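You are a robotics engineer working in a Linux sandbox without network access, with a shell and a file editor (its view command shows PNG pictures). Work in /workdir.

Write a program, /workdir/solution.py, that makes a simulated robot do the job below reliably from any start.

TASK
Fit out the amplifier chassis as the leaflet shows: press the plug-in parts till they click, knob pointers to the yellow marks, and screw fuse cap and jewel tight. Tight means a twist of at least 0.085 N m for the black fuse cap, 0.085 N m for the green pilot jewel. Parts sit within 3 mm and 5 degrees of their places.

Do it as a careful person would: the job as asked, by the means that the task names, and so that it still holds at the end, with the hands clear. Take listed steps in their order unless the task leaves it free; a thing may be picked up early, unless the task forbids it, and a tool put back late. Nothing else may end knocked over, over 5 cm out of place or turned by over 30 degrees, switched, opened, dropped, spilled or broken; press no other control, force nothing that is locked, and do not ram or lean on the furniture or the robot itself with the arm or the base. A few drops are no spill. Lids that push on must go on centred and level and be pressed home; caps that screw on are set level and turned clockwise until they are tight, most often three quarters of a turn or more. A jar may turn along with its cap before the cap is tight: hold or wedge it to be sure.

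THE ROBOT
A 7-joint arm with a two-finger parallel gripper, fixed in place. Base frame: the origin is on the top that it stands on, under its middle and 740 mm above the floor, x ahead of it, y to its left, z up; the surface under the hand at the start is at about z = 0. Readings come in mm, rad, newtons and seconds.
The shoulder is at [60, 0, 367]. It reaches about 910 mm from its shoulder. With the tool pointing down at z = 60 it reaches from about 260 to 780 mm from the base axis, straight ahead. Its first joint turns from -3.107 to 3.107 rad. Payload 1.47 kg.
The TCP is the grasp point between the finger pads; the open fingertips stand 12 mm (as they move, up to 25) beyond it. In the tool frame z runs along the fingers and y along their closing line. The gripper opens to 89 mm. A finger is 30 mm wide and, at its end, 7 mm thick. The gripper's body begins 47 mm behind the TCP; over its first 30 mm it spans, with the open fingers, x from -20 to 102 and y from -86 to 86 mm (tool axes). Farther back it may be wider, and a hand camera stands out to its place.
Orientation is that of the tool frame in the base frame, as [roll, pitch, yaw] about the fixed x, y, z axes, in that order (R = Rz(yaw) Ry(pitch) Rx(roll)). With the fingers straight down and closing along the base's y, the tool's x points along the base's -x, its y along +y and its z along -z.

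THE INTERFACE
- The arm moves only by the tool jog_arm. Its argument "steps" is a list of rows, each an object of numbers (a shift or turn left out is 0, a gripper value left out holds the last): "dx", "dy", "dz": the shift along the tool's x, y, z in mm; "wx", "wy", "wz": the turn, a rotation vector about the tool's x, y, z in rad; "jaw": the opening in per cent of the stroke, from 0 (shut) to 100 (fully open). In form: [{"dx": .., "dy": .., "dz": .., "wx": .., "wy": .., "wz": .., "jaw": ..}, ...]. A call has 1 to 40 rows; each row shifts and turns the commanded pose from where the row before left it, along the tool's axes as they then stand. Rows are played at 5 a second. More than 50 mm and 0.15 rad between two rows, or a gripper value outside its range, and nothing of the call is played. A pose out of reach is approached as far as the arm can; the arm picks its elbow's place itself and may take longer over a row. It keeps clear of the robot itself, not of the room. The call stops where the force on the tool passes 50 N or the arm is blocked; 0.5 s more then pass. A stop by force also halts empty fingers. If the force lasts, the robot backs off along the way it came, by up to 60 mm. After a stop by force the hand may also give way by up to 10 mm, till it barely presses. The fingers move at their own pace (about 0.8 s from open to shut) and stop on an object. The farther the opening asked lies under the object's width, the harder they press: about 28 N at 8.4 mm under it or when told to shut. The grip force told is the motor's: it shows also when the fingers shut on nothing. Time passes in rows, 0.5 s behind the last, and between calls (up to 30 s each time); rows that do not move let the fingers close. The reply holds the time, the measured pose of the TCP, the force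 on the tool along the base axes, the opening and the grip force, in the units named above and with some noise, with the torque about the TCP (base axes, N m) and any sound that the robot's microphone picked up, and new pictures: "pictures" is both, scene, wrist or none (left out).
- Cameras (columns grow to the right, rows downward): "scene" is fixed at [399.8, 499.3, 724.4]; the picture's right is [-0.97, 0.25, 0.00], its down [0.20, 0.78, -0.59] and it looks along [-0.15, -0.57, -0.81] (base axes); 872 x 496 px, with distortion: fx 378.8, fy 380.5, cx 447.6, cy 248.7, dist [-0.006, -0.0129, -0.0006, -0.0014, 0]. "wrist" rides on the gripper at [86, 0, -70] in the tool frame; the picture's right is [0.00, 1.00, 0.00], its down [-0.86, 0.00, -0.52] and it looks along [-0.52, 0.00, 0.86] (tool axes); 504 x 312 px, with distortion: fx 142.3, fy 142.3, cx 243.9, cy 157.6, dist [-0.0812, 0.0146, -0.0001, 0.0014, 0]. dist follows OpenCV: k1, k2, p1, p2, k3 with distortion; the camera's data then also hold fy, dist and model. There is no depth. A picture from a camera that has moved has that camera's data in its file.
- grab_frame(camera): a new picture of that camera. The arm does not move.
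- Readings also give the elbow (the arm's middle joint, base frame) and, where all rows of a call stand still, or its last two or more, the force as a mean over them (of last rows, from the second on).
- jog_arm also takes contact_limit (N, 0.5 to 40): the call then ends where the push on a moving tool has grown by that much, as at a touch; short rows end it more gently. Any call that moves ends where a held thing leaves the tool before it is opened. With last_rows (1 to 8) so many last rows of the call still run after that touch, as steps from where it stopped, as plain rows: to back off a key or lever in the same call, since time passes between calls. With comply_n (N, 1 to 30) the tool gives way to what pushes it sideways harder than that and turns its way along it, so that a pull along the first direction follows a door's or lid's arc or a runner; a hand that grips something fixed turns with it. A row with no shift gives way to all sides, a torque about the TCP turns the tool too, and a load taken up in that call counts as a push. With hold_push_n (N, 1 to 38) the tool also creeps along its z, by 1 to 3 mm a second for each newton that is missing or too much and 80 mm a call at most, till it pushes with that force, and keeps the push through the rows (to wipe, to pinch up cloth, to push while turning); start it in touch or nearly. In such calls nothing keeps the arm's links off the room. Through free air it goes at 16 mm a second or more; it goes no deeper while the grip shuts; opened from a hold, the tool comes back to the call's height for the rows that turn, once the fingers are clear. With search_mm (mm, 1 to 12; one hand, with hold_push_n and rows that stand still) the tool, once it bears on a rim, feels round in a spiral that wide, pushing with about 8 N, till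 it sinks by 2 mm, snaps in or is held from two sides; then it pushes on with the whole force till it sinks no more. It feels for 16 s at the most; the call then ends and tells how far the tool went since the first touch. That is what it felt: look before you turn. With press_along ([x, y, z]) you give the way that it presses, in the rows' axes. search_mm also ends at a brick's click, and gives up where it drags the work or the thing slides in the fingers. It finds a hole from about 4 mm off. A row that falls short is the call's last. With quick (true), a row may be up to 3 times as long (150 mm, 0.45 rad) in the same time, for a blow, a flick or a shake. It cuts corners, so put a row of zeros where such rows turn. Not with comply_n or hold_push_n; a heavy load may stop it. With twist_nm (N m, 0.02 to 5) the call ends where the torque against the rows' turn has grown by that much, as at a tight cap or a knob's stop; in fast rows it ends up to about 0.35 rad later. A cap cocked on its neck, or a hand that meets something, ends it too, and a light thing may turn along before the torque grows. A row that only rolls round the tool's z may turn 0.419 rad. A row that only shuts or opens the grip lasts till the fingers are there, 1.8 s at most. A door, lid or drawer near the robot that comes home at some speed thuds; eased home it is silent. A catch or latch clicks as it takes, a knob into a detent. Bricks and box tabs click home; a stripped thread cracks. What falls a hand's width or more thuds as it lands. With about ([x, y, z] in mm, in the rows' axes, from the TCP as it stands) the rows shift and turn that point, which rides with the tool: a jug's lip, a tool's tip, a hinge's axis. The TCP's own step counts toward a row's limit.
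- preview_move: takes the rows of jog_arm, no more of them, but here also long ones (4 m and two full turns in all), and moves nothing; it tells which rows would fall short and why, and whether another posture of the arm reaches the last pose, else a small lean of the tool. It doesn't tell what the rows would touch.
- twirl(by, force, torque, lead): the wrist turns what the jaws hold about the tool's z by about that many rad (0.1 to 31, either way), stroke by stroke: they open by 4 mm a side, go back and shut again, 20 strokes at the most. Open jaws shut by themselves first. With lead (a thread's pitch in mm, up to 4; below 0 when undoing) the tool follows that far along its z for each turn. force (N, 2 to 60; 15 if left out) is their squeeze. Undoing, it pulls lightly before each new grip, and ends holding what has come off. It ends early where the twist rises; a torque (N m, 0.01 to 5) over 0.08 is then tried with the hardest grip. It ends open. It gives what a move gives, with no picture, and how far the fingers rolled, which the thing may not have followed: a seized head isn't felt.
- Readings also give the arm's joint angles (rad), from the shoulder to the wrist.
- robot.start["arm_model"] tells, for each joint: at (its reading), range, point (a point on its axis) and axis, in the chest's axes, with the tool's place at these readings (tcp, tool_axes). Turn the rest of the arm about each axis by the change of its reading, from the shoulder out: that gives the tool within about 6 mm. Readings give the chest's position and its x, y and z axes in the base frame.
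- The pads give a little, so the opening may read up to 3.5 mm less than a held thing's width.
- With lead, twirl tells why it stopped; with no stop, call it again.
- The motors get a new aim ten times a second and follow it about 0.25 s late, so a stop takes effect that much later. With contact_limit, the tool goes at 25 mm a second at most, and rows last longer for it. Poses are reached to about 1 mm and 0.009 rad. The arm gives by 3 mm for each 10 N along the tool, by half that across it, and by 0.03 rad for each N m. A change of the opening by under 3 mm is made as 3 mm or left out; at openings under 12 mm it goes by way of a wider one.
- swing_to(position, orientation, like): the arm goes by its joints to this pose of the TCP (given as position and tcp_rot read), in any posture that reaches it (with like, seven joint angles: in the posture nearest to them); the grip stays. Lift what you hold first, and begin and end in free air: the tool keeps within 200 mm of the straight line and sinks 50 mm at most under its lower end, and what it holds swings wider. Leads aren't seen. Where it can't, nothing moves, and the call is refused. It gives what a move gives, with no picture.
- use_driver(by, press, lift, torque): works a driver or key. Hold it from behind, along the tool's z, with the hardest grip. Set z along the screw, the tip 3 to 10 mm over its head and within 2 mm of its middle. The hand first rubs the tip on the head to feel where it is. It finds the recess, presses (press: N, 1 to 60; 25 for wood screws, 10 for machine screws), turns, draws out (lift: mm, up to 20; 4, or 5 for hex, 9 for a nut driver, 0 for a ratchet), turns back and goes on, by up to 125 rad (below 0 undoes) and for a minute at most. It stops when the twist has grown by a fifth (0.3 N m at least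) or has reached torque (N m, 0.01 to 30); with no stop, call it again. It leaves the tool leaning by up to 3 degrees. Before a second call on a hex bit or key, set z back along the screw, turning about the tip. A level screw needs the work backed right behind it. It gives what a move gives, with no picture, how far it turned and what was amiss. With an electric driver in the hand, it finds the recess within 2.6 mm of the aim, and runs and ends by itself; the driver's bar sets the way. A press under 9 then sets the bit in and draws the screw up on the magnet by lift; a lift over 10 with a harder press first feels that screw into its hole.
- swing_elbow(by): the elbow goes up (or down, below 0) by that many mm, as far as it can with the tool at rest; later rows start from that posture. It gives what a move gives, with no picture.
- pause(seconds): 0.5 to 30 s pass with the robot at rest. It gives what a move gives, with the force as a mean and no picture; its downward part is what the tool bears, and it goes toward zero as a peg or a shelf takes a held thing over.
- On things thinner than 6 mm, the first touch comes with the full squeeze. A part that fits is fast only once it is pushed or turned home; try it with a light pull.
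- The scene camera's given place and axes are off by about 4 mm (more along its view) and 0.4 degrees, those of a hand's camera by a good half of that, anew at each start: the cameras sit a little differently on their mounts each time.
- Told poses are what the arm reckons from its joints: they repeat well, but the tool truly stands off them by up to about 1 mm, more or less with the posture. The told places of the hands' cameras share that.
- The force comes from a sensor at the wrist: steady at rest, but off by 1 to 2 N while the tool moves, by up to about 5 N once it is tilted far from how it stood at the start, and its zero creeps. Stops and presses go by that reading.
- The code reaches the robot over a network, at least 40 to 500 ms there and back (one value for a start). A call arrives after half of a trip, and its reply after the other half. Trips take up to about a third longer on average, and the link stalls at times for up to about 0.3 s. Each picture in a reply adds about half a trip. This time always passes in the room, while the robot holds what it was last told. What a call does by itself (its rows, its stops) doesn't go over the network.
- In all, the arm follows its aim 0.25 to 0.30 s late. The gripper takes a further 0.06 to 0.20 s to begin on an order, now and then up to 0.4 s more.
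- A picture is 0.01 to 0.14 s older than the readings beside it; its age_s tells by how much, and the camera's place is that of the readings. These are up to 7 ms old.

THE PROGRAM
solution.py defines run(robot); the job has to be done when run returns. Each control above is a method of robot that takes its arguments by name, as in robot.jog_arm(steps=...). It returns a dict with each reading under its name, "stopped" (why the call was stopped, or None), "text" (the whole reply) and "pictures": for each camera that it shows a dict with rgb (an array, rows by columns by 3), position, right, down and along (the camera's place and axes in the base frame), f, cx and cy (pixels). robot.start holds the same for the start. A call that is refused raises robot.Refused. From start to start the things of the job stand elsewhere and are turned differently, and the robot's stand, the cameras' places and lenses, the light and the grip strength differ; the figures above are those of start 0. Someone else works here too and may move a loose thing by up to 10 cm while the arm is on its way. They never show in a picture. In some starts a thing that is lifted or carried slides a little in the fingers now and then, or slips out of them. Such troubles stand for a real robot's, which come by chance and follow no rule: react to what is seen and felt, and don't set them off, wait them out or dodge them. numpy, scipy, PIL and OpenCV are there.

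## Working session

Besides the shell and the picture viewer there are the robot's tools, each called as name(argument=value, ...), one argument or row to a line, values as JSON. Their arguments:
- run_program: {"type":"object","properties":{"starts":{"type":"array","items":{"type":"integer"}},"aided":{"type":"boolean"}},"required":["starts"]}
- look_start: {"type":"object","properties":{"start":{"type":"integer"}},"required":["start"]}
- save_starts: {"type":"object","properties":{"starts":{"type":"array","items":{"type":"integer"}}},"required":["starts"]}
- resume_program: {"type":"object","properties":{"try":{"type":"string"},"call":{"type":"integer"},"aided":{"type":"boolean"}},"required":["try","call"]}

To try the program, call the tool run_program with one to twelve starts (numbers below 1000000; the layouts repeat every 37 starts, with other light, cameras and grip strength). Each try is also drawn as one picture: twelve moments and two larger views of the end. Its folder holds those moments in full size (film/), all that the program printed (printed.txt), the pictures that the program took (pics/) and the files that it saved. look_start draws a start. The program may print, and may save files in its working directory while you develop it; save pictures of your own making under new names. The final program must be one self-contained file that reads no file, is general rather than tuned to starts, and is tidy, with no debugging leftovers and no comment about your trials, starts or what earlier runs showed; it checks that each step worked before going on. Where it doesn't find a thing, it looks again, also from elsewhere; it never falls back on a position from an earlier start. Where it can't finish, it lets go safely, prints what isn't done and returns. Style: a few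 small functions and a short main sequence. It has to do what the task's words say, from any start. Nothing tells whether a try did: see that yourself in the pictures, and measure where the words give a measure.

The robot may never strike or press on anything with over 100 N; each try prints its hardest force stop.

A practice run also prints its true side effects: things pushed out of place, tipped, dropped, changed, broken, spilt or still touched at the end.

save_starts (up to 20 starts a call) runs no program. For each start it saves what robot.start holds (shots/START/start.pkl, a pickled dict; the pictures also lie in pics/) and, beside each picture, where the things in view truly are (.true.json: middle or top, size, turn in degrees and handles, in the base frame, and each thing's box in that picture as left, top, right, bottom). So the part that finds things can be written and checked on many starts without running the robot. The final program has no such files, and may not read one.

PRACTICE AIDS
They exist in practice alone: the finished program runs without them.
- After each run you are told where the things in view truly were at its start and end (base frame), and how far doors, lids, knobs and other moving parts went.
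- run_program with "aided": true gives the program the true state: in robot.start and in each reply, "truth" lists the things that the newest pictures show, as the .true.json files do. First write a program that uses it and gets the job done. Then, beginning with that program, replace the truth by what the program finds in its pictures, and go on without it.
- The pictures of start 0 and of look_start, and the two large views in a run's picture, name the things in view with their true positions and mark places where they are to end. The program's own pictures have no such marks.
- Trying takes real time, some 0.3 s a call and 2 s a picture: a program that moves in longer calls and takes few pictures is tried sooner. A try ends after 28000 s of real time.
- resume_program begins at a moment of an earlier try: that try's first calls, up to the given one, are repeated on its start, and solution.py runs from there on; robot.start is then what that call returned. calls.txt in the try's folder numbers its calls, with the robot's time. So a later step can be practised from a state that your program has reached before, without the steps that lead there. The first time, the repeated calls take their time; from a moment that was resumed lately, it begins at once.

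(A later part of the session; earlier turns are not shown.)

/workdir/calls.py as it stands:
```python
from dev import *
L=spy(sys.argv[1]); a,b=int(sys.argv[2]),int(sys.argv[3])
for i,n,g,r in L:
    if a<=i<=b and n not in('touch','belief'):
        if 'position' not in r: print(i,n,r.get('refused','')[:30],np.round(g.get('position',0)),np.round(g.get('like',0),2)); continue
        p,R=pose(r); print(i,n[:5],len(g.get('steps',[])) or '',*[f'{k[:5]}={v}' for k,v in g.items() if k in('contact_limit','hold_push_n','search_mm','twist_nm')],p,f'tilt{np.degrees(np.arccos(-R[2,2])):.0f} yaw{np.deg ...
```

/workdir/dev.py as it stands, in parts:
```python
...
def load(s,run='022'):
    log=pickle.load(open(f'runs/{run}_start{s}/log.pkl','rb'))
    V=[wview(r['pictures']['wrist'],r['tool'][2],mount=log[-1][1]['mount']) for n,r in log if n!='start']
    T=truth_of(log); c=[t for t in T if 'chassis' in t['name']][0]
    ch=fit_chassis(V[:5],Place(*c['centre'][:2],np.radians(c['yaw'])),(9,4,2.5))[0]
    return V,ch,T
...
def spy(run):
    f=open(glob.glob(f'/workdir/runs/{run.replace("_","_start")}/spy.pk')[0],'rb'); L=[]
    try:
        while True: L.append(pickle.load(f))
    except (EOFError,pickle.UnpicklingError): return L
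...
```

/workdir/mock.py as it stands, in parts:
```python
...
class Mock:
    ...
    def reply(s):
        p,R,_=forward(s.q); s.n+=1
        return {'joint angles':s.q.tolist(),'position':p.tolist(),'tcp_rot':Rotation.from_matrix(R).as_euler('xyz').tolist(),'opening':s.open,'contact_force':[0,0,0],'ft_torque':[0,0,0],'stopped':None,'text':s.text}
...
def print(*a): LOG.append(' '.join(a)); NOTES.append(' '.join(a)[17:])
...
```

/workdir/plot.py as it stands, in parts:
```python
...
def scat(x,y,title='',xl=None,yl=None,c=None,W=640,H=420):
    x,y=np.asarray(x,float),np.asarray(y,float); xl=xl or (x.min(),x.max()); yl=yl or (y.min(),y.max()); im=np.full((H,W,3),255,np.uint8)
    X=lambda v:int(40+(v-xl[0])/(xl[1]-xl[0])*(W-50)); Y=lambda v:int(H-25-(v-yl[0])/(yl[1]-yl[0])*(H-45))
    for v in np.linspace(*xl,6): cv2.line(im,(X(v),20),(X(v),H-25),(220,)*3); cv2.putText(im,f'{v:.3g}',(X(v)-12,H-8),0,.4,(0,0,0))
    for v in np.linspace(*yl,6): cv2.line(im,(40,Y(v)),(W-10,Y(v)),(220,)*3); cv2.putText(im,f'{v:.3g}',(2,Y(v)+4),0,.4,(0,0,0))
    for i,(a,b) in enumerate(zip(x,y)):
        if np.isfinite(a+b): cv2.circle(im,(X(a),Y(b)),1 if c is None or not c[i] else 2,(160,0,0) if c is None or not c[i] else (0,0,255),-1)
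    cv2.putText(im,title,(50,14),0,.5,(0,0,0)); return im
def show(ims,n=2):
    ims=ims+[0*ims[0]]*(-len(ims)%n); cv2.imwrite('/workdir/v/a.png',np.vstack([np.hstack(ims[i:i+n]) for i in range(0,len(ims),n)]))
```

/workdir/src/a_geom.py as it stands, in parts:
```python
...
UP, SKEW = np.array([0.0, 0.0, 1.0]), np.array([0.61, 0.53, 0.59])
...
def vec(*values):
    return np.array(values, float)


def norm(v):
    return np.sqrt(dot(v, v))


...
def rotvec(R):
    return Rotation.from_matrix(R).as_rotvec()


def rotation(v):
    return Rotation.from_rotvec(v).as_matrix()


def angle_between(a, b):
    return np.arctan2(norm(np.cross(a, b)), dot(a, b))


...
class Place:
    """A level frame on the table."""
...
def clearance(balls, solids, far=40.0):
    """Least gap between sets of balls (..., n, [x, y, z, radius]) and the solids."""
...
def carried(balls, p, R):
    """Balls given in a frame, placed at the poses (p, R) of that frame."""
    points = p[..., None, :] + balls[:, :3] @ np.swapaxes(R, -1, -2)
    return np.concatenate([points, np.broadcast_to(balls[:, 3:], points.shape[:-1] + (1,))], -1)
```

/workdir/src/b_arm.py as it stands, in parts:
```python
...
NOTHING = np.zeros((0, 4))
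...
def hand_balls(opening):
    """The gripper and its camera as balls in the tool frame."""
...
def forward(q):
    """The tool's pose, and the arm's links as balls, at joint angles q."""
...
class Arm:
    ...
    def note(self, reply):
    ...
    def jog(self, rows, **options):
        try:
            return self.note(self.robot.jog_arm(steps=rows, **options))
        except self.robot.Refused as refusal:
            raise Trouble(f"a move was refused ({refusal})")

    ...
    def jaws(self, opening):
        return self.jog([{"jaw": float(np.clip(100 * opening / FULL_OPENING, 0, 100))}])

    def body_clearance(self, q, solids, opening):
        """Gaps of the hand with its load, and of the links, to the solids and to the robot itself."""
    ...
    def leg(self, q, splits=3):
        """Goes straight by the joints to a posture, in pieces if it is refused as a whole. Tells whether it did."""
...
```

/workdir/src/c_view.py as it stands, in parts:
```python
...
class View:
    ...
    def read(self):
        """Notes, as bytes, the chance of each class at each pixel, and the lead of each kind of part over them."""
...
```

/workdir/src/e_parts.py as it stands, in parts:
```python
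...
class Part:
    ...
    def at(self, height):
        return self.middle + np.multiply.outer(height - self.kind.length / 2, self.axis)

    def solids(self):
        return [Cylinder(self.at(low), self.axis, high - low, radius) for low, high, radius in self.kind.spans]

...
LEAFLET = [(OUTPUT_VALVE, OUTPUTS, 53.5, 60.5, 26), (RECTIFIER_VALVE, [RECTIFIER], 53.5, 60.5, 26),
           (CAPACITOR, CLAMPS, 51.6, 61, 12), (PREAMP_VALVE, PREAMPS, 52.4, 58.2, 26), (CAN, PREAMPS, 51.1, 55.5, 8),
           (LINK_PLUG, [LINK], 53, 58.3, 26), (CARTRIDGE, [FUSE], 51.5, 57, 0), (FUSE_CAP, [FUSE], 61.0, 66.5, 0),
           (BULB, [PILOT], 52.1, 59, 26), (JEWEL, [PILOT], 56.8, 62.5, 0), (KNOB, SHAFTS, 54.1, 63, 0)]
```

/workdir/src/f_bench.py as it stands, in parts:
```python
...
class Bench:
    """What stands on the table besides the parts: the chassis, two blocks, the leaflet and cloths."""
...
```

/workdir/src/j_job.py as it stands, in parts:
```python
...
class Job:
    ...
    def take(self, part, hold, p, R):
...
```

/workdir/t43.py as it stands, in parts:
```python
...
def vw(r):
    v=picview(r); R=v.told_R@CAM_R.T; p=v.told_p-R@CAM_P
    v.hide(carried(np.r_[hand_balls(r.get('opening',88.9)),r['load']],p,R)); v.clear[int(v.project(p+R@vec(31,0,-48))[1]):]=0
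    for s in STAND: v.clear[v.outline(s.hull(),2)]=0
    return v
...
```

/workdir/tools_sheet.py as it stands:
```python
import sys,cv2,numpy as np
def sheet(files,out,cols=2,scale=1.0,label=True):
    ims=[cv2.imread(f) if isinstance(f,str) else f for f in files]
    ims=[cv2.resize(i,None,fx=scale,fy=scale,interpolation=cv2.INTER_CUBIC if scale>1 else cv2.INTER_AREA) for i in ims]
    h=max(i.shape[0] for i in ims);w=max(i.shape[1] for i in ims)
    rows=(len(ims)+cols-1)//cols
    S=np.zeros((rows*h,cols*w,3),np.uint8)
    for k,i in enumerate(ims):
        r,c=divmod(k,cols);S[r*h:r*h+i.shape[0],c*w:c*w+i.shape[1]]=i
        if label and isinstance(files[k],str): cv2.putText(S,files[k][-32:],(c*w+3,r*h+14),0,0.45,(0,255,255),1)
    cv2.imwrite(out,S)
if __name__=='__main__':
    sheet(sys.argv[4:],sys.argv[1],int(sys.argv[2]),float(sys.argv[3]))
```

View /workdir/v/a.png

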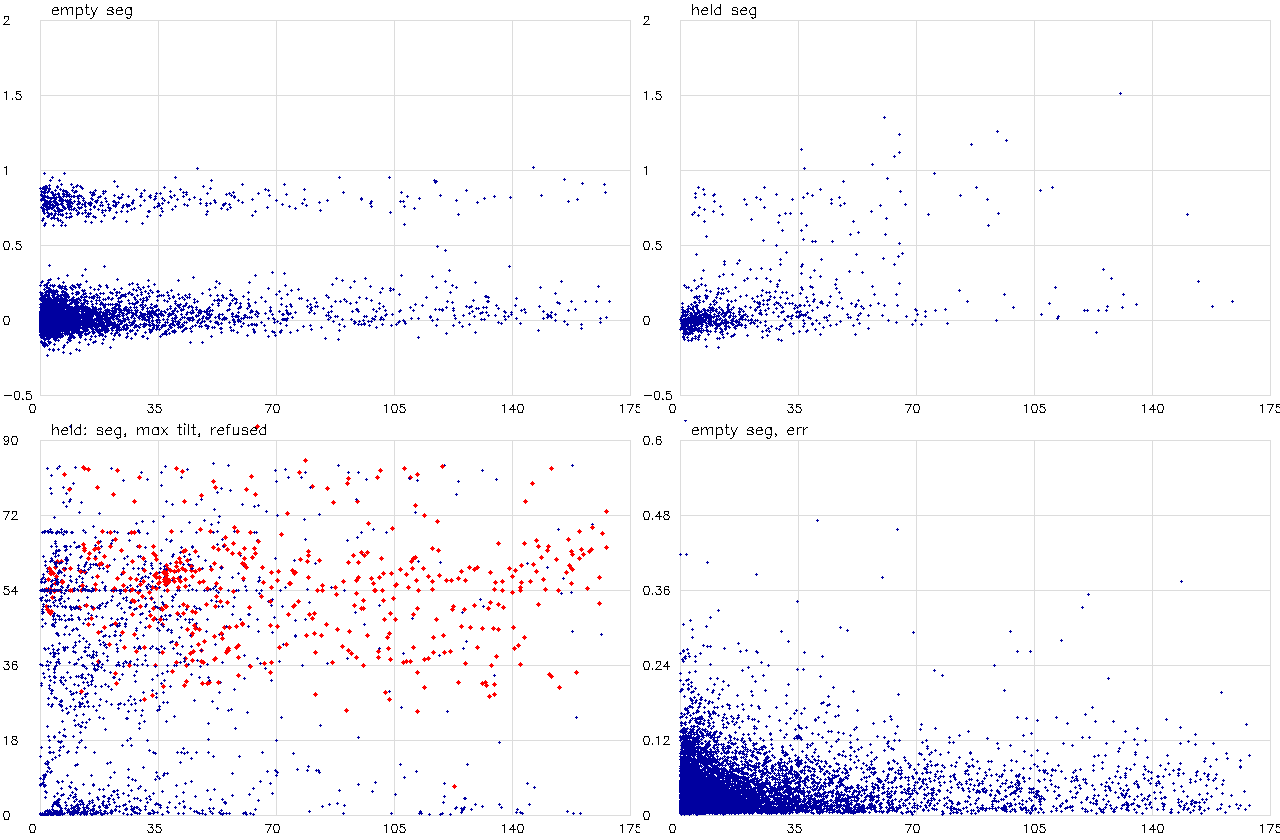

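```bash
cd /workdir; cat src/a_geom.py src/b_arm.py > solution.py; cat >> solution.py <<'E'

def run(robot):
    arm=Arm(robot)
    a=vec(-0.227, -0.361, 0.003, 2.686, 0.005, 0.82, 1.344); b=vec(-0.4837044241489985, 0.21622224796073264, -0.07581607323965778, 2.475091601805229, 2.2016207685972367, -0.4700017339871524, 2.2721796900235427)
    for q in (a,b):
        arm.leg(q); print(arm.reply['clock'],arm.q,arm.reply['text'])
E
```

```text
(no output)
```

run_program(
  starts=[225],
  aided=true,
)

```text
start 225: the program ran to its end; ended at 6 s after 2 calls; force stops 0; side effects: none; picture: runs/045_start225/film.png
truly, at the start (base frame, mm): amplifier chassis middle [346.0, -110.0, 51.0], turned -133.0 degrees; blue filter capacitor middle [174.0, -263.0, 49.0], turned -97.0 degrees; blue filter capacitor middle [78.0, -451.0, 31.0], turned -57.0 degrees; black-based output valve middle [218.0, -322.0, 53.0], turned -135.0 degrees; black-based output valve middle [178.0, -362.0, 53.0], turned -135.0 degrees; brown-based rectifier valve middle [138.0, -402.0, 56.0], turned -135.0 degrees; preamp valve middle [612.0, 162.0, 41.0], turned -135.0 degrees; screening can middle [675.0, 174.0, 14.0], turned 65.0 degrees; preamp valve middle [571.0, 122.0, 41.0], turned -135.0 degrees; screening can middle [601.0, 88.0, 32.0], turned 6.0 degrees; preamp valve middle [531.0, 81.0, 41.0], turned -135.0 degrees; screening can middle [576.0, 36.0, 50.0], turned -135.0 degrees; cream pointer knob middle [569.0, 205.0, 28.0], turned -100.0 degrees; cream pointer knob middle [488.0, 124.0, 28.0], turned -155.0 degrees; cream pointer knob middle [530.0, 309.0, 10.0], turned 97.0 degrees; cream pointer knob middle [397.0, 240.0, 10.0], turned -10.0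 degrees
truly, at the end (base frame, mm): amplifier chassis middle [346.0, -110.0, 51.0], turned -133.0 degrees; blue filter capacitor middle [174.0, -263.0, 49.0], turned -97.0 degrees; blue filter capacitor middle [78.0, -451.0, 31.0], turned -57.0 degrees; white cartridge fuse middle [88.0, -191.0, 21.0], turned -135.0 degrees; black-based output valve middle [218.0, -322.0, 53.0], turned -135.0 degrees; black-based output valve middle [178.0, -362.0, 53.0], turned -135.0 degrees; brown-based rectifier valve middle [138.0, -402.0, 56.0], turned -135.0 degrees; preamp valve middle [612.0, 162.0, 41.0], turned -135.0 degrees; screening can middle [675.0, 174.0, 14.0], turned 65.0 degrees; preamp valve middle [571.0, 122.0, 41.0], turned -135.0 degrees; screening can middle [601.0, 88.0, 32.0], turned 6.0 degrees; preamp valve middle [531.0, 81.0, 41.0], turned -135.0 degrees; screening can middle [576.0, 36.0, 50.0], turned -135.0 degrees; cream pointer knob middle [569.0, 205.0, 28.0], turned -100.0 degrees; cream pointer knob middle [488.0, 124.0, 28.0], turned -155.0 degrees; cream pointer knob middle [530.0, 309.0, 10.0], turned 97.0 degrees
2.5 [-0.237 -0.358  0.014  2.686  0.009  0.817  1.337] clock: 2.5
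position: [375.7, -71.6, 234.0]
tcp_rot: [3.138, 0.002, -1.567]
contact_force: [0.3, 0.0, 0.2]
ft_torque: [0.0, 0.03, 0.01]
opening: 88.8
grasp_force: 0.1
joint angles: [-0.237, -0.358, 0.014, 2.686, 0.009, 0.817, 1.337]
elbow: [7.9, 13.0, 660.1]
chest position: [-0.1, 0.2, 367.0]
chest axes: [[1.0, 0.0, 0.0], [0.0, 1.0, 0.0], [0.0, 0.0, 1.0]]
6.0 [-0.48   0.218 -0.084  2.471  2.211 -0.468  2.255] clock: 6.0
position: [251.4, -294.9, 156.1]
tcp_rot: [3.047, 0.408, 1.15]
contact_force: [0.1, 0.2, -0.1]
ft_torque: [-0.02, 0.0, 0.0]
opening: 88.8
grasp_force: 0.0
joint angles: [-0.48, 0.218, -0.084, 2.471, 2.211, -0.468, 2.255]
elbow: [160.0, -57.1, 642.0]
chest position: [-0.1, 0.2, 367.0]
chest axes: [[1.0, 0.0, 0.0], [0.0, 1.0, 0.0], [0.0, 0.0, 1.0]]
```

```bash
cd /workdir; ls runs/045_start225/film; cat runs/045_start225/calls.txt
```

```text
00_0s.png
01_0s.png
02_0s.png
03_6s.png
04_6s.png
05_6s.png
06_6s.png
07_6s.png
08_6s.png
09_6s.png
10_6s.png
11_6s.png
1 2.5 s swing_to
2 6.0 s swing_to
```

```bash
cd /workdir; cat src/a_geom.py src/b_arm.py > solution.py; cat >> solution.py <<'E'

import pickle
def feats(a,b):
    t=np.linspace(0,1,31)[:,None]; p,R,L=forward(a+t*(b-a)); d=p[-1]-p[0]; u=np.clip((p-p[0])@d/max(d@d,1e-9),0,1)
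    return norm(p-p[0]-u[:,None]*d).max(),p[[0,-1],2].min()-p[:,2].min(),p,R
def run(robot):
    arm=Arm(robot); rng=np.random.default_rng(5); out=[]; q=arm.q; chain=[]
    a=vec(-0.227, -0.361, 0.003, 2.686, 0.005, 0.82, 1.344); b=vec(-0.4837044241489985, 0.21622224796073264, -0.07581607323965778, 2.475091601805229, 2.2016207685972367, -0.4700017339871524, 2.2721796900235427)
    def go(g):
        q0,t0=arm.q,arm.reply['clock']; ok=arm.leg(g,0); out.append((q0,g,arm.q,arm.reply['clock']-t0,ok,arm.reply['stopped']))
    arm.jaws(88.9)
    for g in [a,b]*4+[a,(a+b)/2,b,(a+b)/2,a]: go(g)
    go(vec(0.8,0,0,1.6,0,1.2,0))
    for i in range(170):
        want=rng.uniform(0,200)
        d=rng.uniform(.3,1.5,(3000,1))*rng.choice([-1,1],(3000,7)); g=arm.q+d; p,R,_=forward(g)
        ok=((g>arm.limits[0]+.3)&(g<arm.limits[1]-.3)).all(1)&(p[:,2]>380)&(p[:,2]<700)&(R[:,2,2]<-.1)&(p[:,0]>150)&(np.abs(g[:,0]+g[:,2])<2.3)&(np.abs(g[:,1])<1)
        best=None
        for c in g[ok][:40]:
            seg,sink,p,R=feats(arm.q,c)
            if sink<35 and R[:,2,2].max()<0 and arm.body_clearance(np.linspace(arm.q,c,9),[],88.9)[1].min()>25 and (best is None or abs(seg-want)<best[0]): best=abs(seg-want),c
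        arm.jog([{}])
        go(best[1] if best else vec(0.8,0,0,1.6,0,1.2,0))
    pickle.dump(out,open('out.pk','wb'))
E
```

```text
(no output)
```

run_program(
  starts=[225],
  aided=true,
)

```text
start 225: the program ran to its end; ended at 500 s after 355 calls; force stops 0; side effects: none; picture: runs/046_start225/film.png
truly, at the start (base frame, mm): amplifier chassis middle [346.0, -110.0, 51.0], turned -133.0 degrees; blue filter capacitor middle [174.0, -263.0, 49.0], turned -97.0 degrees; blue filter capacitor middle [78.0, -451.0, 31.0], turned -57.0 degrees; black-based output valve middle [218.0, -322.0, 53.0], turned -135.0 degrees; black-based output valve middle [178.0, -362.0, 53.0], turned -135.0 degrees; brown-based rectifier valve middle [138.0, -402.0, 56.0], turned -135.0 degrees; preamp valve middle [612.0, 162.0, 41.0], turned -135.0 degrees; screening can middle [675.0, 174.0, 14.0], turned 65.0 degrees; preamp valve middle [571.0, 122.0, 41.0], turned -135.0 degrees; screening can middle [601.0, 88.0, 32.0], turned 6.0 degrees; preamp valve middle [531.0, 81.0, 41.0], turned -135.0 degrees; screening can middle [576.0, 36.0, 50.0], turned -135.0 degrees; cream pointer knob middle [569.0, 205.0, 28.0], turned -100.0 degrees; cream pointer knob middle [488.0, 124.0, 28.0], turned -155.0 degrees; cream pointer knob middle [530.0, 309.0, 10.0], turned 97.0 degrees; cream pointer knob middle [397.0, 240.0, 10.0], turned -10.0 degrees
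truly, at the end (base frame, mm): amplifier chassis middle [346.0, -110.0, 51.0], turned -133.0 degrees; black-based output valve middle [218.0, -322.0, 53.0], turned -135.0 degrees; black-based output valve middle [178.0, -362.0, 53.0], turned -135.0 degrees; brown-based rectifier valve middle [138.0, -402.0, 56.0], turned -135.0 degrees; preamp valve middle [612.0, 162.0, 41.0], turned -135.0 degrees; screening can middle [675.0, 174.0, 14.0], turned 65.0 degrees; black fuse cap middle [-19.0, -360.0, 11.0], turned -26.0 degrees
```

```bash
cd /workdir; export OMP_NUM_THREADS=1; cat > t87.py <<'E'
from dev import *; from plot import *
O=pickle.load(open(sys.argv[1]+'/out.pk','rb'))
def feats(a,b):
    t=np.linspace(0,1,31)[:,None]; p,R,L=forward(a+t*(b-a)); d=p[-1]-p[0]; u=np.clip((p-p[0])@d/max(d@d,1e-9),0,1)
    return norm(p-p[0]-u[:,None]*d).max(),p[[0,-1],2].min()-p[:,2].min(),norm(p-p[0]-t*d).max(),norm(rotvec(R[:-1].transpose(0,2,1)@R[1:])).sum(),norm(np.diff(p,axis=0)).sum()
for o in O[:13]: print(np.abs(o[2]-o[0]).max().round(2),round(o[3],2),round(o[3]-1.08*np.abs(o[2]-o[0]).max(),2),o[4])
O=[o for o in O[14:] if o[4]]; print(len(O))
F=np.array([feats(o[0],o[2]) for o in O]); m=np.array([np.abs(o[2]-o[0]).max() for o in O]); res=np.array([o[3] for o in O])-1.08*m
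show([scat(F[:,i],res,n,yl=(.5,3),W=480,H=330) for i,n in enumerate(['seg','sink','stray','rot','len'])]+[scat(m,res,'maxdq',yl=(.5,3),W=480,H=330)],3)
E
python3 t87.py runs/046_start225
```

```text
1.49 2.5 0.89 True
2.2 3.5 1.12 True
2.19 3.3 0.94 True
2.17 3.4 1.05 True
2.18 3.3 0.94 True
2.2 3.2 0.83 True
2.2 3.3 0.93 True
2.2 3.3 0.92 True
2.2 3.3 0.93 True
1.09 2.1 0.92 True
1.09 2.0 0.82 True
1.11 2.1 0.9 True
1.08 2.1 0.93 True
168
```

View /workdir/v/a.png

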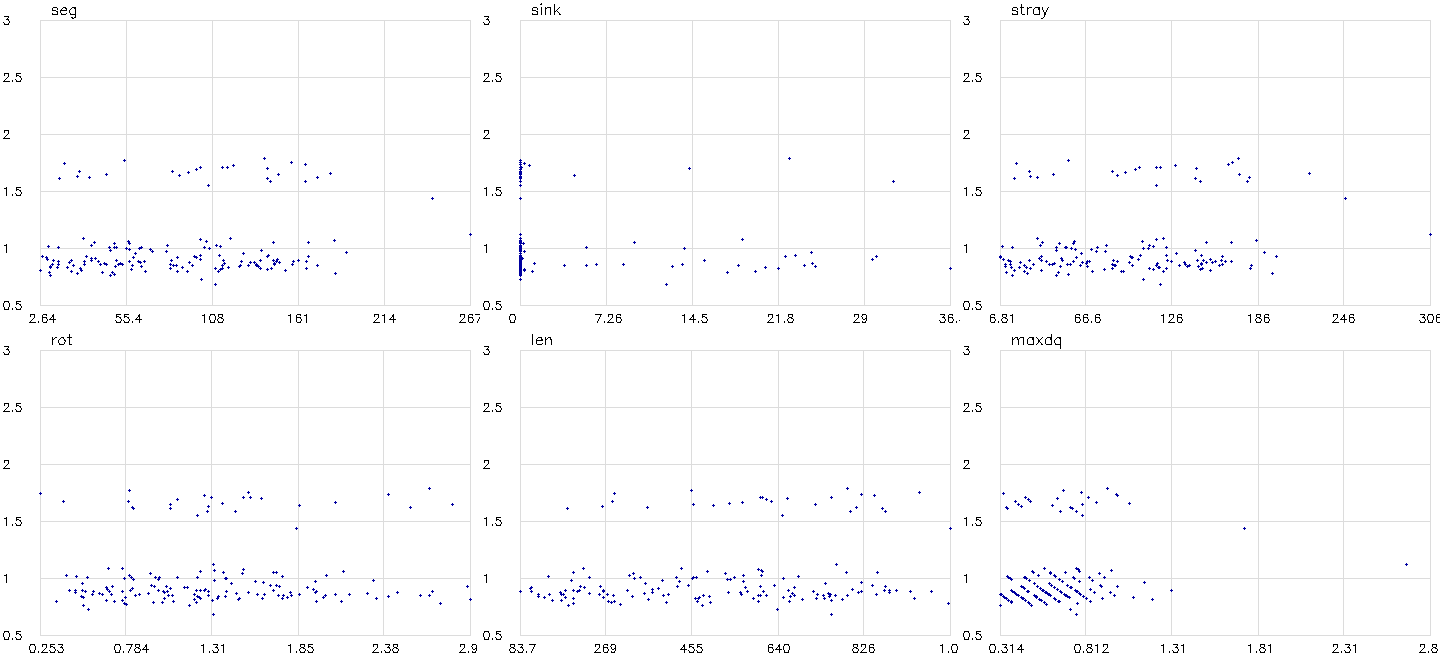

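```bash
cd /workdir; export OMP_NUM_THREADS=1; grep "fit \[" runs/044_start225/trace.txt | head -5; python3 calls.py 044_225 166 176 | cut -c1-150; cat > t88.py <<'E'
exec(open('t43.py').read().split("if __name__")[0])
L=spy('044_225'); k=[i for i,x in enumerate(L) if x[1]=='belief'][0]; G=[x[3] for x in L[:k] if x[1]=='grab_frame']
V=[vw(dict(r,mount=G[-1]['mount'])) for r in G]; ch=Place(*L[k][3]['belief'][2]); B=Bench(V,ch); pickle.dump(B,open('data/b225.pk','wb'))
a=vec(-0.227, -0.361, 0.003, 2.686, 0.005, 0.82, 1.344); b=vec(-0.4837, 0.2162, -0.0758, 2.4751, 2.2016, -0.47, 2.2722)
seats=[(k,s,h[0]) for k,ss,*h in LEAFLET for s in ss][:3]; valves=[x for k,s,h in seats for x in Part(k,ch.at(*s,h)+UP*k.length/2).solids()]
for t in np.linspace(0,1,13):
    p,R,l=forward(a+t*(b-a)); H=carried(hand_balls(88.9),p,R); print(round(t,2),ch.take(p).round(),[int(clearance(x,s,300)) for x in (H,l) for s in (B.leaflet,valves,B.cloths)])
E
python3 t88.py
```

```text
[0] fit [output valve (-68, 65)]
[95] fit [output valve (-3, 65)]
[133] fit [rectifier valve (64, 65)]
[173] fit [capacitor (22, -4)]
[213] fit [capacitor (87, -4)]
166 jog_a 1 [ 349.5 -196.5  235.2] tilt0 yaw-135 F [0.1, -0.3, -0.4] op 0.0  
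167 swing  [ 349.5 -196.5  235.2] tilt0 yaw-135 F [-0.1, -0.2, -0.5] op 0.0   [-0.61 -0.27  0.02  2.61  0.01  0.8   1.76] 
168 jog_a 2 [ 349.  -196.5  219.1] tilt0 yaw-135 F [0.1, -0.3, -0.3] op 0.0  
169 jog_a 31 conta=2.5 [ 348.9 -196.8  176.4] tilt0 yaw-135 F [0.2, -0.2, 0.3] op 0.0 stopped in row 30: the force on the tool changed by as much  
170 jog_a 3 [ 349.2 -196.6  176.3] tilt0 yaw-135 F [-0.7, -0.8, 4.0] op 0.0  
171 jog_a 3 [ 349.2 -196.6  176.4] tilt0 yaw-135 F [0.2, -0.1, 0.2] op 0.0  
172 jog_a 9 [ 348.9 -196.9  219.5] tilt0 yaw-135 F [0.3, -0.2, 0.0] op 0.0  
173 jog_a 2 [ 348.9 -196.1  234.8] tilt0 yaw-135 F [0.0, 0.0, -0.4] op 0.0  
174 jog_a 1 [ 348.9 -196.2  234.6] tilt0 yaw-135 F [0.1, -0.1, -0.6] op 88.8  
175 swing  [ 123.4 -421.6  159.3] tilt29 yaw-38 F [0.4, 0.0, -0.2] op 88.8   [-1.17  0.22 -0.05  2.33 -0.72  0.8  -0.06] 
176 grab_frame  0 0
0.0 [-45.  -2. 234.] [187, 76, 300, 300, 295, 300]
0.08 [-68.  19. 235.] [167, 79, 300, 300, 282, 300]
0.17 [-81.  46. 238.] [144, 86, 291, 300, 269, 300]
0.25 [-83.  77. 241.] [118, 76, 281, 300, 256, 300]
0.33 [-72. 108. 242.] [94, 74, 296, 300, 244, 300]
0.42 [-50. 137. 240.] [69, 76, 292, 291, 233, 300]
0.5 [-18. 159. 235.] [50, 82, 299, 273, 221, 300]
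0.58 [ 21. 172. 225.] [41, 72, 264, 255, 210, 300]
0.67 [ 65. 174. 213.] [43, 62, 222, 237, 199, 300]
0.75 [108. 163. 198.] [44, 53, 181, 221, 189, 300]
0.83 [148. 139. 183.] [46, 47, 146, 206, 178, 300]
0.92 [180. 104. 168.] [61, 44, 154, 192, 167, 300]
1.0 [202.  61. 156.] [87, 45, 144, 180, 156, 300]
```

```bash
cd /workdir; cat src/a_geom.py src/b_arm.py > head.py; cp head.py solution.py; cat >> solution.py <<'E'

np.set_printoptions(precision=2,suppress=True,linewidth=170)
def run(robot):
    arm=Arm.__new__(Arm); arm.robot=robot; arm.load, arm.bias, arm.barred = NOTHING, np.zeros(6), []; arm.clicked=arm.bumped=False; arm.note(robot.start)
    a=vec(-0.227, -0.361, 0.003, 2.686, 0.005, 0.82, 1.344); b=vec(-0.4837044241489985, 0.21622224796073264, -0.07581607323965778, 2.475091601805229, 2.2016207685972367, -0.4700017339871524, 2.2721796900235427)
    at=lambda f:a+f*(b-a)
    def go(f):
        q0,t0=arm.q,arm.reply['clock']
        try: ok=arm.leg(at(f),0)
        except Trouble: ok='STOP'
        print(f,ok,round(arm.reply['clock']-t0-1.08*np.abs(arm.q-q0).max(),2),arm.p,np.abs(arm.q-at(f)).max().round(2),arm.reply.get('heard',''))
        if ok=='STOP' or arm.reply.get('heard'): print(arm.q,(arm.q-a)/(b-a)); return False
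        return True
    for f in [0,.125,.25,.375,.5,.625,.75,.875,1,.75,.5,.25,0,.5,1,.5,.25,.75,.25,1,.5,0,.75,.5,0,.875,.5,0,1]:
        if not go(f): break
E
```

```text
(no output)
```

resume_program(
  try="044_start225",
  call=174,
  aided=true,
)

```text
start 225: the program ran to its end; ended at 355 s after 29 calls; force stops 0; side effects: none; picture: runs/047_start225/film.png
truly, at the start (base frame, mm): amplifier chassis middle [346.0, -110.0, 51.0], turned -133.0 degrees; blue filter capacitor middle [174.0, -263.0, 49.0], turned -97.0 degrees; blue filter capacitor middle [78.0, -451.0, 31.0], turned -57.0 degrees; black-based output valve middle [218.0, -322.0, 53.0], turned -135.0 degrees; black-based output valve middle [178.0, -362.0, 53.0], turned -135.0 degrees; brown-based rectifier valve middle [138.0, -402.0, 56.0], turned -135.0 degrees; preamp valve middle [612.0, 162.0, 41.0], turned -135.0 degrees; screening can middle [675.0, 174.0, 14.0], turned 65.0 degrees; preamp valve middle [571.0, 122.0, 41.0], turned -135.0 degrees; screening can middle [601.0, 88.0, 32.0], turned 6.0 degrees; preamp valve middle [531.0, 81.0, 41.0], turned -135.0 degrees; screening can middle [576.0, 36.0, 50.0], turned -135.0 degrees; cream pointer knob middle [569.0, 205.0, 28.0], turned -100.0 degrees; cream pointer knob middle [488.0, 124.0, 28.0], turned -155.0 degrees; cream pointer knob middle [530.0, 309.0, 10.0], turned 97.0 degrees; cream pointer knob middle [397.0, 240.0, 10.0], turned -10.0 degrees
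truly, at the end (base frame, mm): amplifier chassis middle [346.0, -110.0, 51.0], turned -133.0 degrees; blue filter capacitor middle [174.0, -263.0, 49.0], turned -97.0 degrees; blue filter capacitor middle [78.0, -451.0, 31.0], turned -57.0 degrees; white cartridge fuse middle [88.0, -191.0, 21.0], turned -135.0 degrees; black-based output valve middle [395.0, -151.0, 100.0], turned -104.0 degrees; black-based output valve middle [439.0, -103.0, 100.0], turned -42.0 degrees; brown-based rectifier valve middle [349.0, -199.0, 103.0], turned -102.0 degrees; preamp valve middle [612.0, 162.0, 41.0], turned -135.0 degrees; screening can middle [675.0, 174.0, 14.0], turned 65.0 degrees; preamp valve middle [571.0, 122.0, 41.0], turned -135.0 degrees; screening can middle [601.0, 88.0, 32.0], turned 6.0 degrees; preamp valve middle [531.0, 81.0, 41.0], turned -135.0 degrees; screening can middle [576.0, 36.0, 50.0], turned -135.0 degrees; cream pointer knob middle [569.0, 205.0, 28.0], turned -100.0 degrees; cream pointer knob middle [488.0, 124.0, 28.0], turned -155.0 degrees; cream pointer knob middle [530.0, 309.0, 10.0], turned 97.0 degrees
0 True 0.95 [375.4 -70.8 234.3] 0.01 
0.125 True 0.83 [421.1 -71.5 236.3] 0.03 
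0.25 True 0.88 [458.6 -97.8 240.9] 0.01 
0.375 True 0.82 [ 478.2 -144.3  242.4] 0.04 
0.5 True 0.91 [ 474.  -201.9  234.8] 0.07 
0.625 True 0.8 [ 443.5 -256.   219.2] 0.08 
0.75 True 0.82 [ 390.2 -296.1  198.2] 0.09 
0.875 True 0.86 [ 321.6 -310.3  175.1] 0.07 
1 True 0.79 [ 252.1 -294.2  156.8] 0.05 
0.75 True 0.98 [ 390.5 -295.1  197.8] 0.09 
0.5 True 0.82 [ 474.2 -200.4  234.4] 0.03 
0.25 True 0.81 [457.8 -97.3 241. ] 0.02 
0 True 0.81 [376.  -71.1 235. ] 0.01 
0.5 True 0.93 [ 474.2 -201.9  234.2] 0.04 
1 True 0.88 [ 251.  -294.6  157. ] 0.04 
0.5 True 0.9 [ 474.1 -200.9  234.8] 0.01 
0.25 True 0.81 [458.2 -97.1 241.3] 0.04 
0.75 True 0.96 [ 390.3 -295.9  198.4] 0.05 
0.25 True 0.85 [457.5 -97.3 241.1] 0.02 
1 True 0.91 [ 251.6 -294.7  156.9] 0.04 
0.5 True 0.88 [ 474.7 -200.8  234.7] 0.04 
0 True 0.84 [375.5 -71.4 235. ] 0.01 
0.75 True 1.06 [ 390.3 -295.4  198.5] 0.07 
0.5 True 1.02 [ 474.1 -201.5  234.5] 0.04 
0 True 0.84 [376.  -71.4 234.7] 0.01 
0.875 True 0.93 [ 322.5 -310.   175.9] 0.04 
0.5 True 0.89 [ 474.  -200.6  234.8] 0.03 
0 True 0.93 [375.1 -71.3 234.1] 0.01 
1 True 1.39 [ 252.  -295.1  156.4] 0.06
```

```bash
cd /workdir; export OMP_NUM_THREADS=1; cat > t89.py <<'E'
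from dev import *; from plot import *
S=pickle.load(open('data/swings4.pk','rb'))
G=[x for x in S if x['c'] is not None and np.isfinite(x['off']) and (x['prev']=='swing_to' and not x['stop'] or x['n']==562 and x['stop'])]
def more(x):
    t=np.linspace(0,1,31)[:,None]; p,R,L=forward(x['a']+t*(x['b']-x['a'])); v=rotvec(R[0].T@R[-1])
    x['rdev']=norm(rotvec((R[0]@rotation(t*v)).transpose(0,2,1)@R)).max()
    up=UP@R; x['updev']=(np.minimum(angle_between(up,up[0]),angle_between(up,up[-1]))).max(); x['upend']=angle_between(up[0],up[-1])
    x['upex']=max(angle_between(up,up[0]).max(),angle_between(up,up[-1]).max())-x['upend']; x['up0']=angle_between(up,up[0]).max()
    x['rex']=norm(rotvec(R[0].T@R)).max()-x['net']; x['zmin']=p[:,2].min()
for x in G: x['res']=x['dt']-1.08*np.abs(x['c']-x['a']).max()-x['off']; more(x)
E=[x for x in G if x['op']>85]; H=[x for x in G if 19<x['op']<30]
for x in E:
    if .33<x['res']<.58 or x['res']>1.0 or x['stop']: print(x['run'],x['n'],*[f'{k} {x[k]:.2f}' for k in 'res seg stray sink maxdq rot net rdev updev upex tilt zmin own'.split()],x['p0'].round(),x['p1'].round())
A=[x for x in S if 19<x['op']<30 and x['prev']!='refused']
for x in A: more(x)
c=[x['c'] is None for x in A]
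show([scat([x[k] for x in X],[x['res'] for x in X],k,yl=(-.3,1.7),W=480,H=330) for X in (E,H) for k in('rdev','updev','upex')]+[scat([x[k] for x in A],[x['upend'] for x in A],k+' / upend, refused',c=c,W=480,H=330) for k in('rdev','updev','up0')],3)
E
python3 t89.py
```

```text
037_start191 18 res 1.03 seg 59.98 stray 61.19 sink 11.08 maxdq 0.80 rot 1.02 net 0.98 rdev 0.12 updev 0.44 upex 0.00 tilt 73.67 zmin 219.47 own 30.37 [227. 109. 231.] [ 252. -256.  233.]
037_start195 39 res 1.23 seg 148.65 stray 148.79 sink 4.95 maxdq 1.32 rot 1.71 net 1.70 rdev 0.09 updev 0.30 upex 0.00 tilt 52.94 zmin 356.91 own 40.00 [ 584. -281.  362.] [392. 453. 367.]
037_start195 40 res 0.33 seg 2.86 stray 2.86 sink 0.00 maxdq 0.65 rot 0.35 net 0.35 rdev 0.00 updev 0.13 upex 0.00 tilt 54.95 zmin 366.09 own 40.00 [393. 452. 366.] [309. 493. 394.]
037_start195 1485 res 0.36 seg 139.11 stray 161.98 sink 0.00 maxdq 2.41 rot 1.99 net 1.02 rdev 0.73 updev 0.79 upex 0.17 tilt 51.82 zmin 206.08 own 40.00 [206. 446. 225.] [ 64. 453. 206.]
040_start209 11 res 0.49 seg 118.00 stray 118.25 sink 0.00 maxdq 1.76 rot 0.97 net 0.63 rdev 0.33 updev 0.42 upex 0.00 tilt 36.19 zmin 186.99 own 40.00 [256. 259. 218.] [331. 226. 187.]
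040_start210 856 res 1.01 seg 46.80 stray 47.06 sink 0.00 maxdq 0.51 rot 0.91 net 0.90 rdev 0.05 updev 0.24 upex 0.00 tilt 60.30 zmin 401.73 own 40.00 [502. 241. 556.] [ 547. -140.  402.]
042_start209 11 res 0.46 seg 120.37 stray 120.51 sink 0.00 maxdq 1.79 rot 0.99 net 0.64 rdev 0.34 updev 0.43 upex 0.00 tilt 36.29 zmin 186.94 own 40.00 [257. 256. 217.] [331. 225. 187.]
042_start210 490 res 0.37 seg 2.93 stray 2.96 sink 0.00 maxdq 0.27 rot 0.49 net 0.49 rdev 0.00 updev 0.07 upex 0.00 tilt 20.23 zmin 170.27 own 40.00 [ 378. -158.  170.] [397. -66. 174.]
042_start210 760 res 0.36 seg 19.02 stray 19.49 sink 0.00 maxdq 0.37 rot 0.69 net 0.69 rdev 0.00 updev 0.33 upex 0.00 tilt 33.86 zmin 158.19 own 40.00 [ 352. -253.  297.] [ 249. -109.  158.]
044_start225 562 res 0.58 seg 154.23 stray 166.32 sink 0.00 maxdq 2.20 rot 3.62 net 2.75 rdev 3.10 updev 0.27 upex 0.17 tilt 33.62 zmin 156.47 own 40.00 [375. -71. 234.] [ 252. -295.  156.]
```

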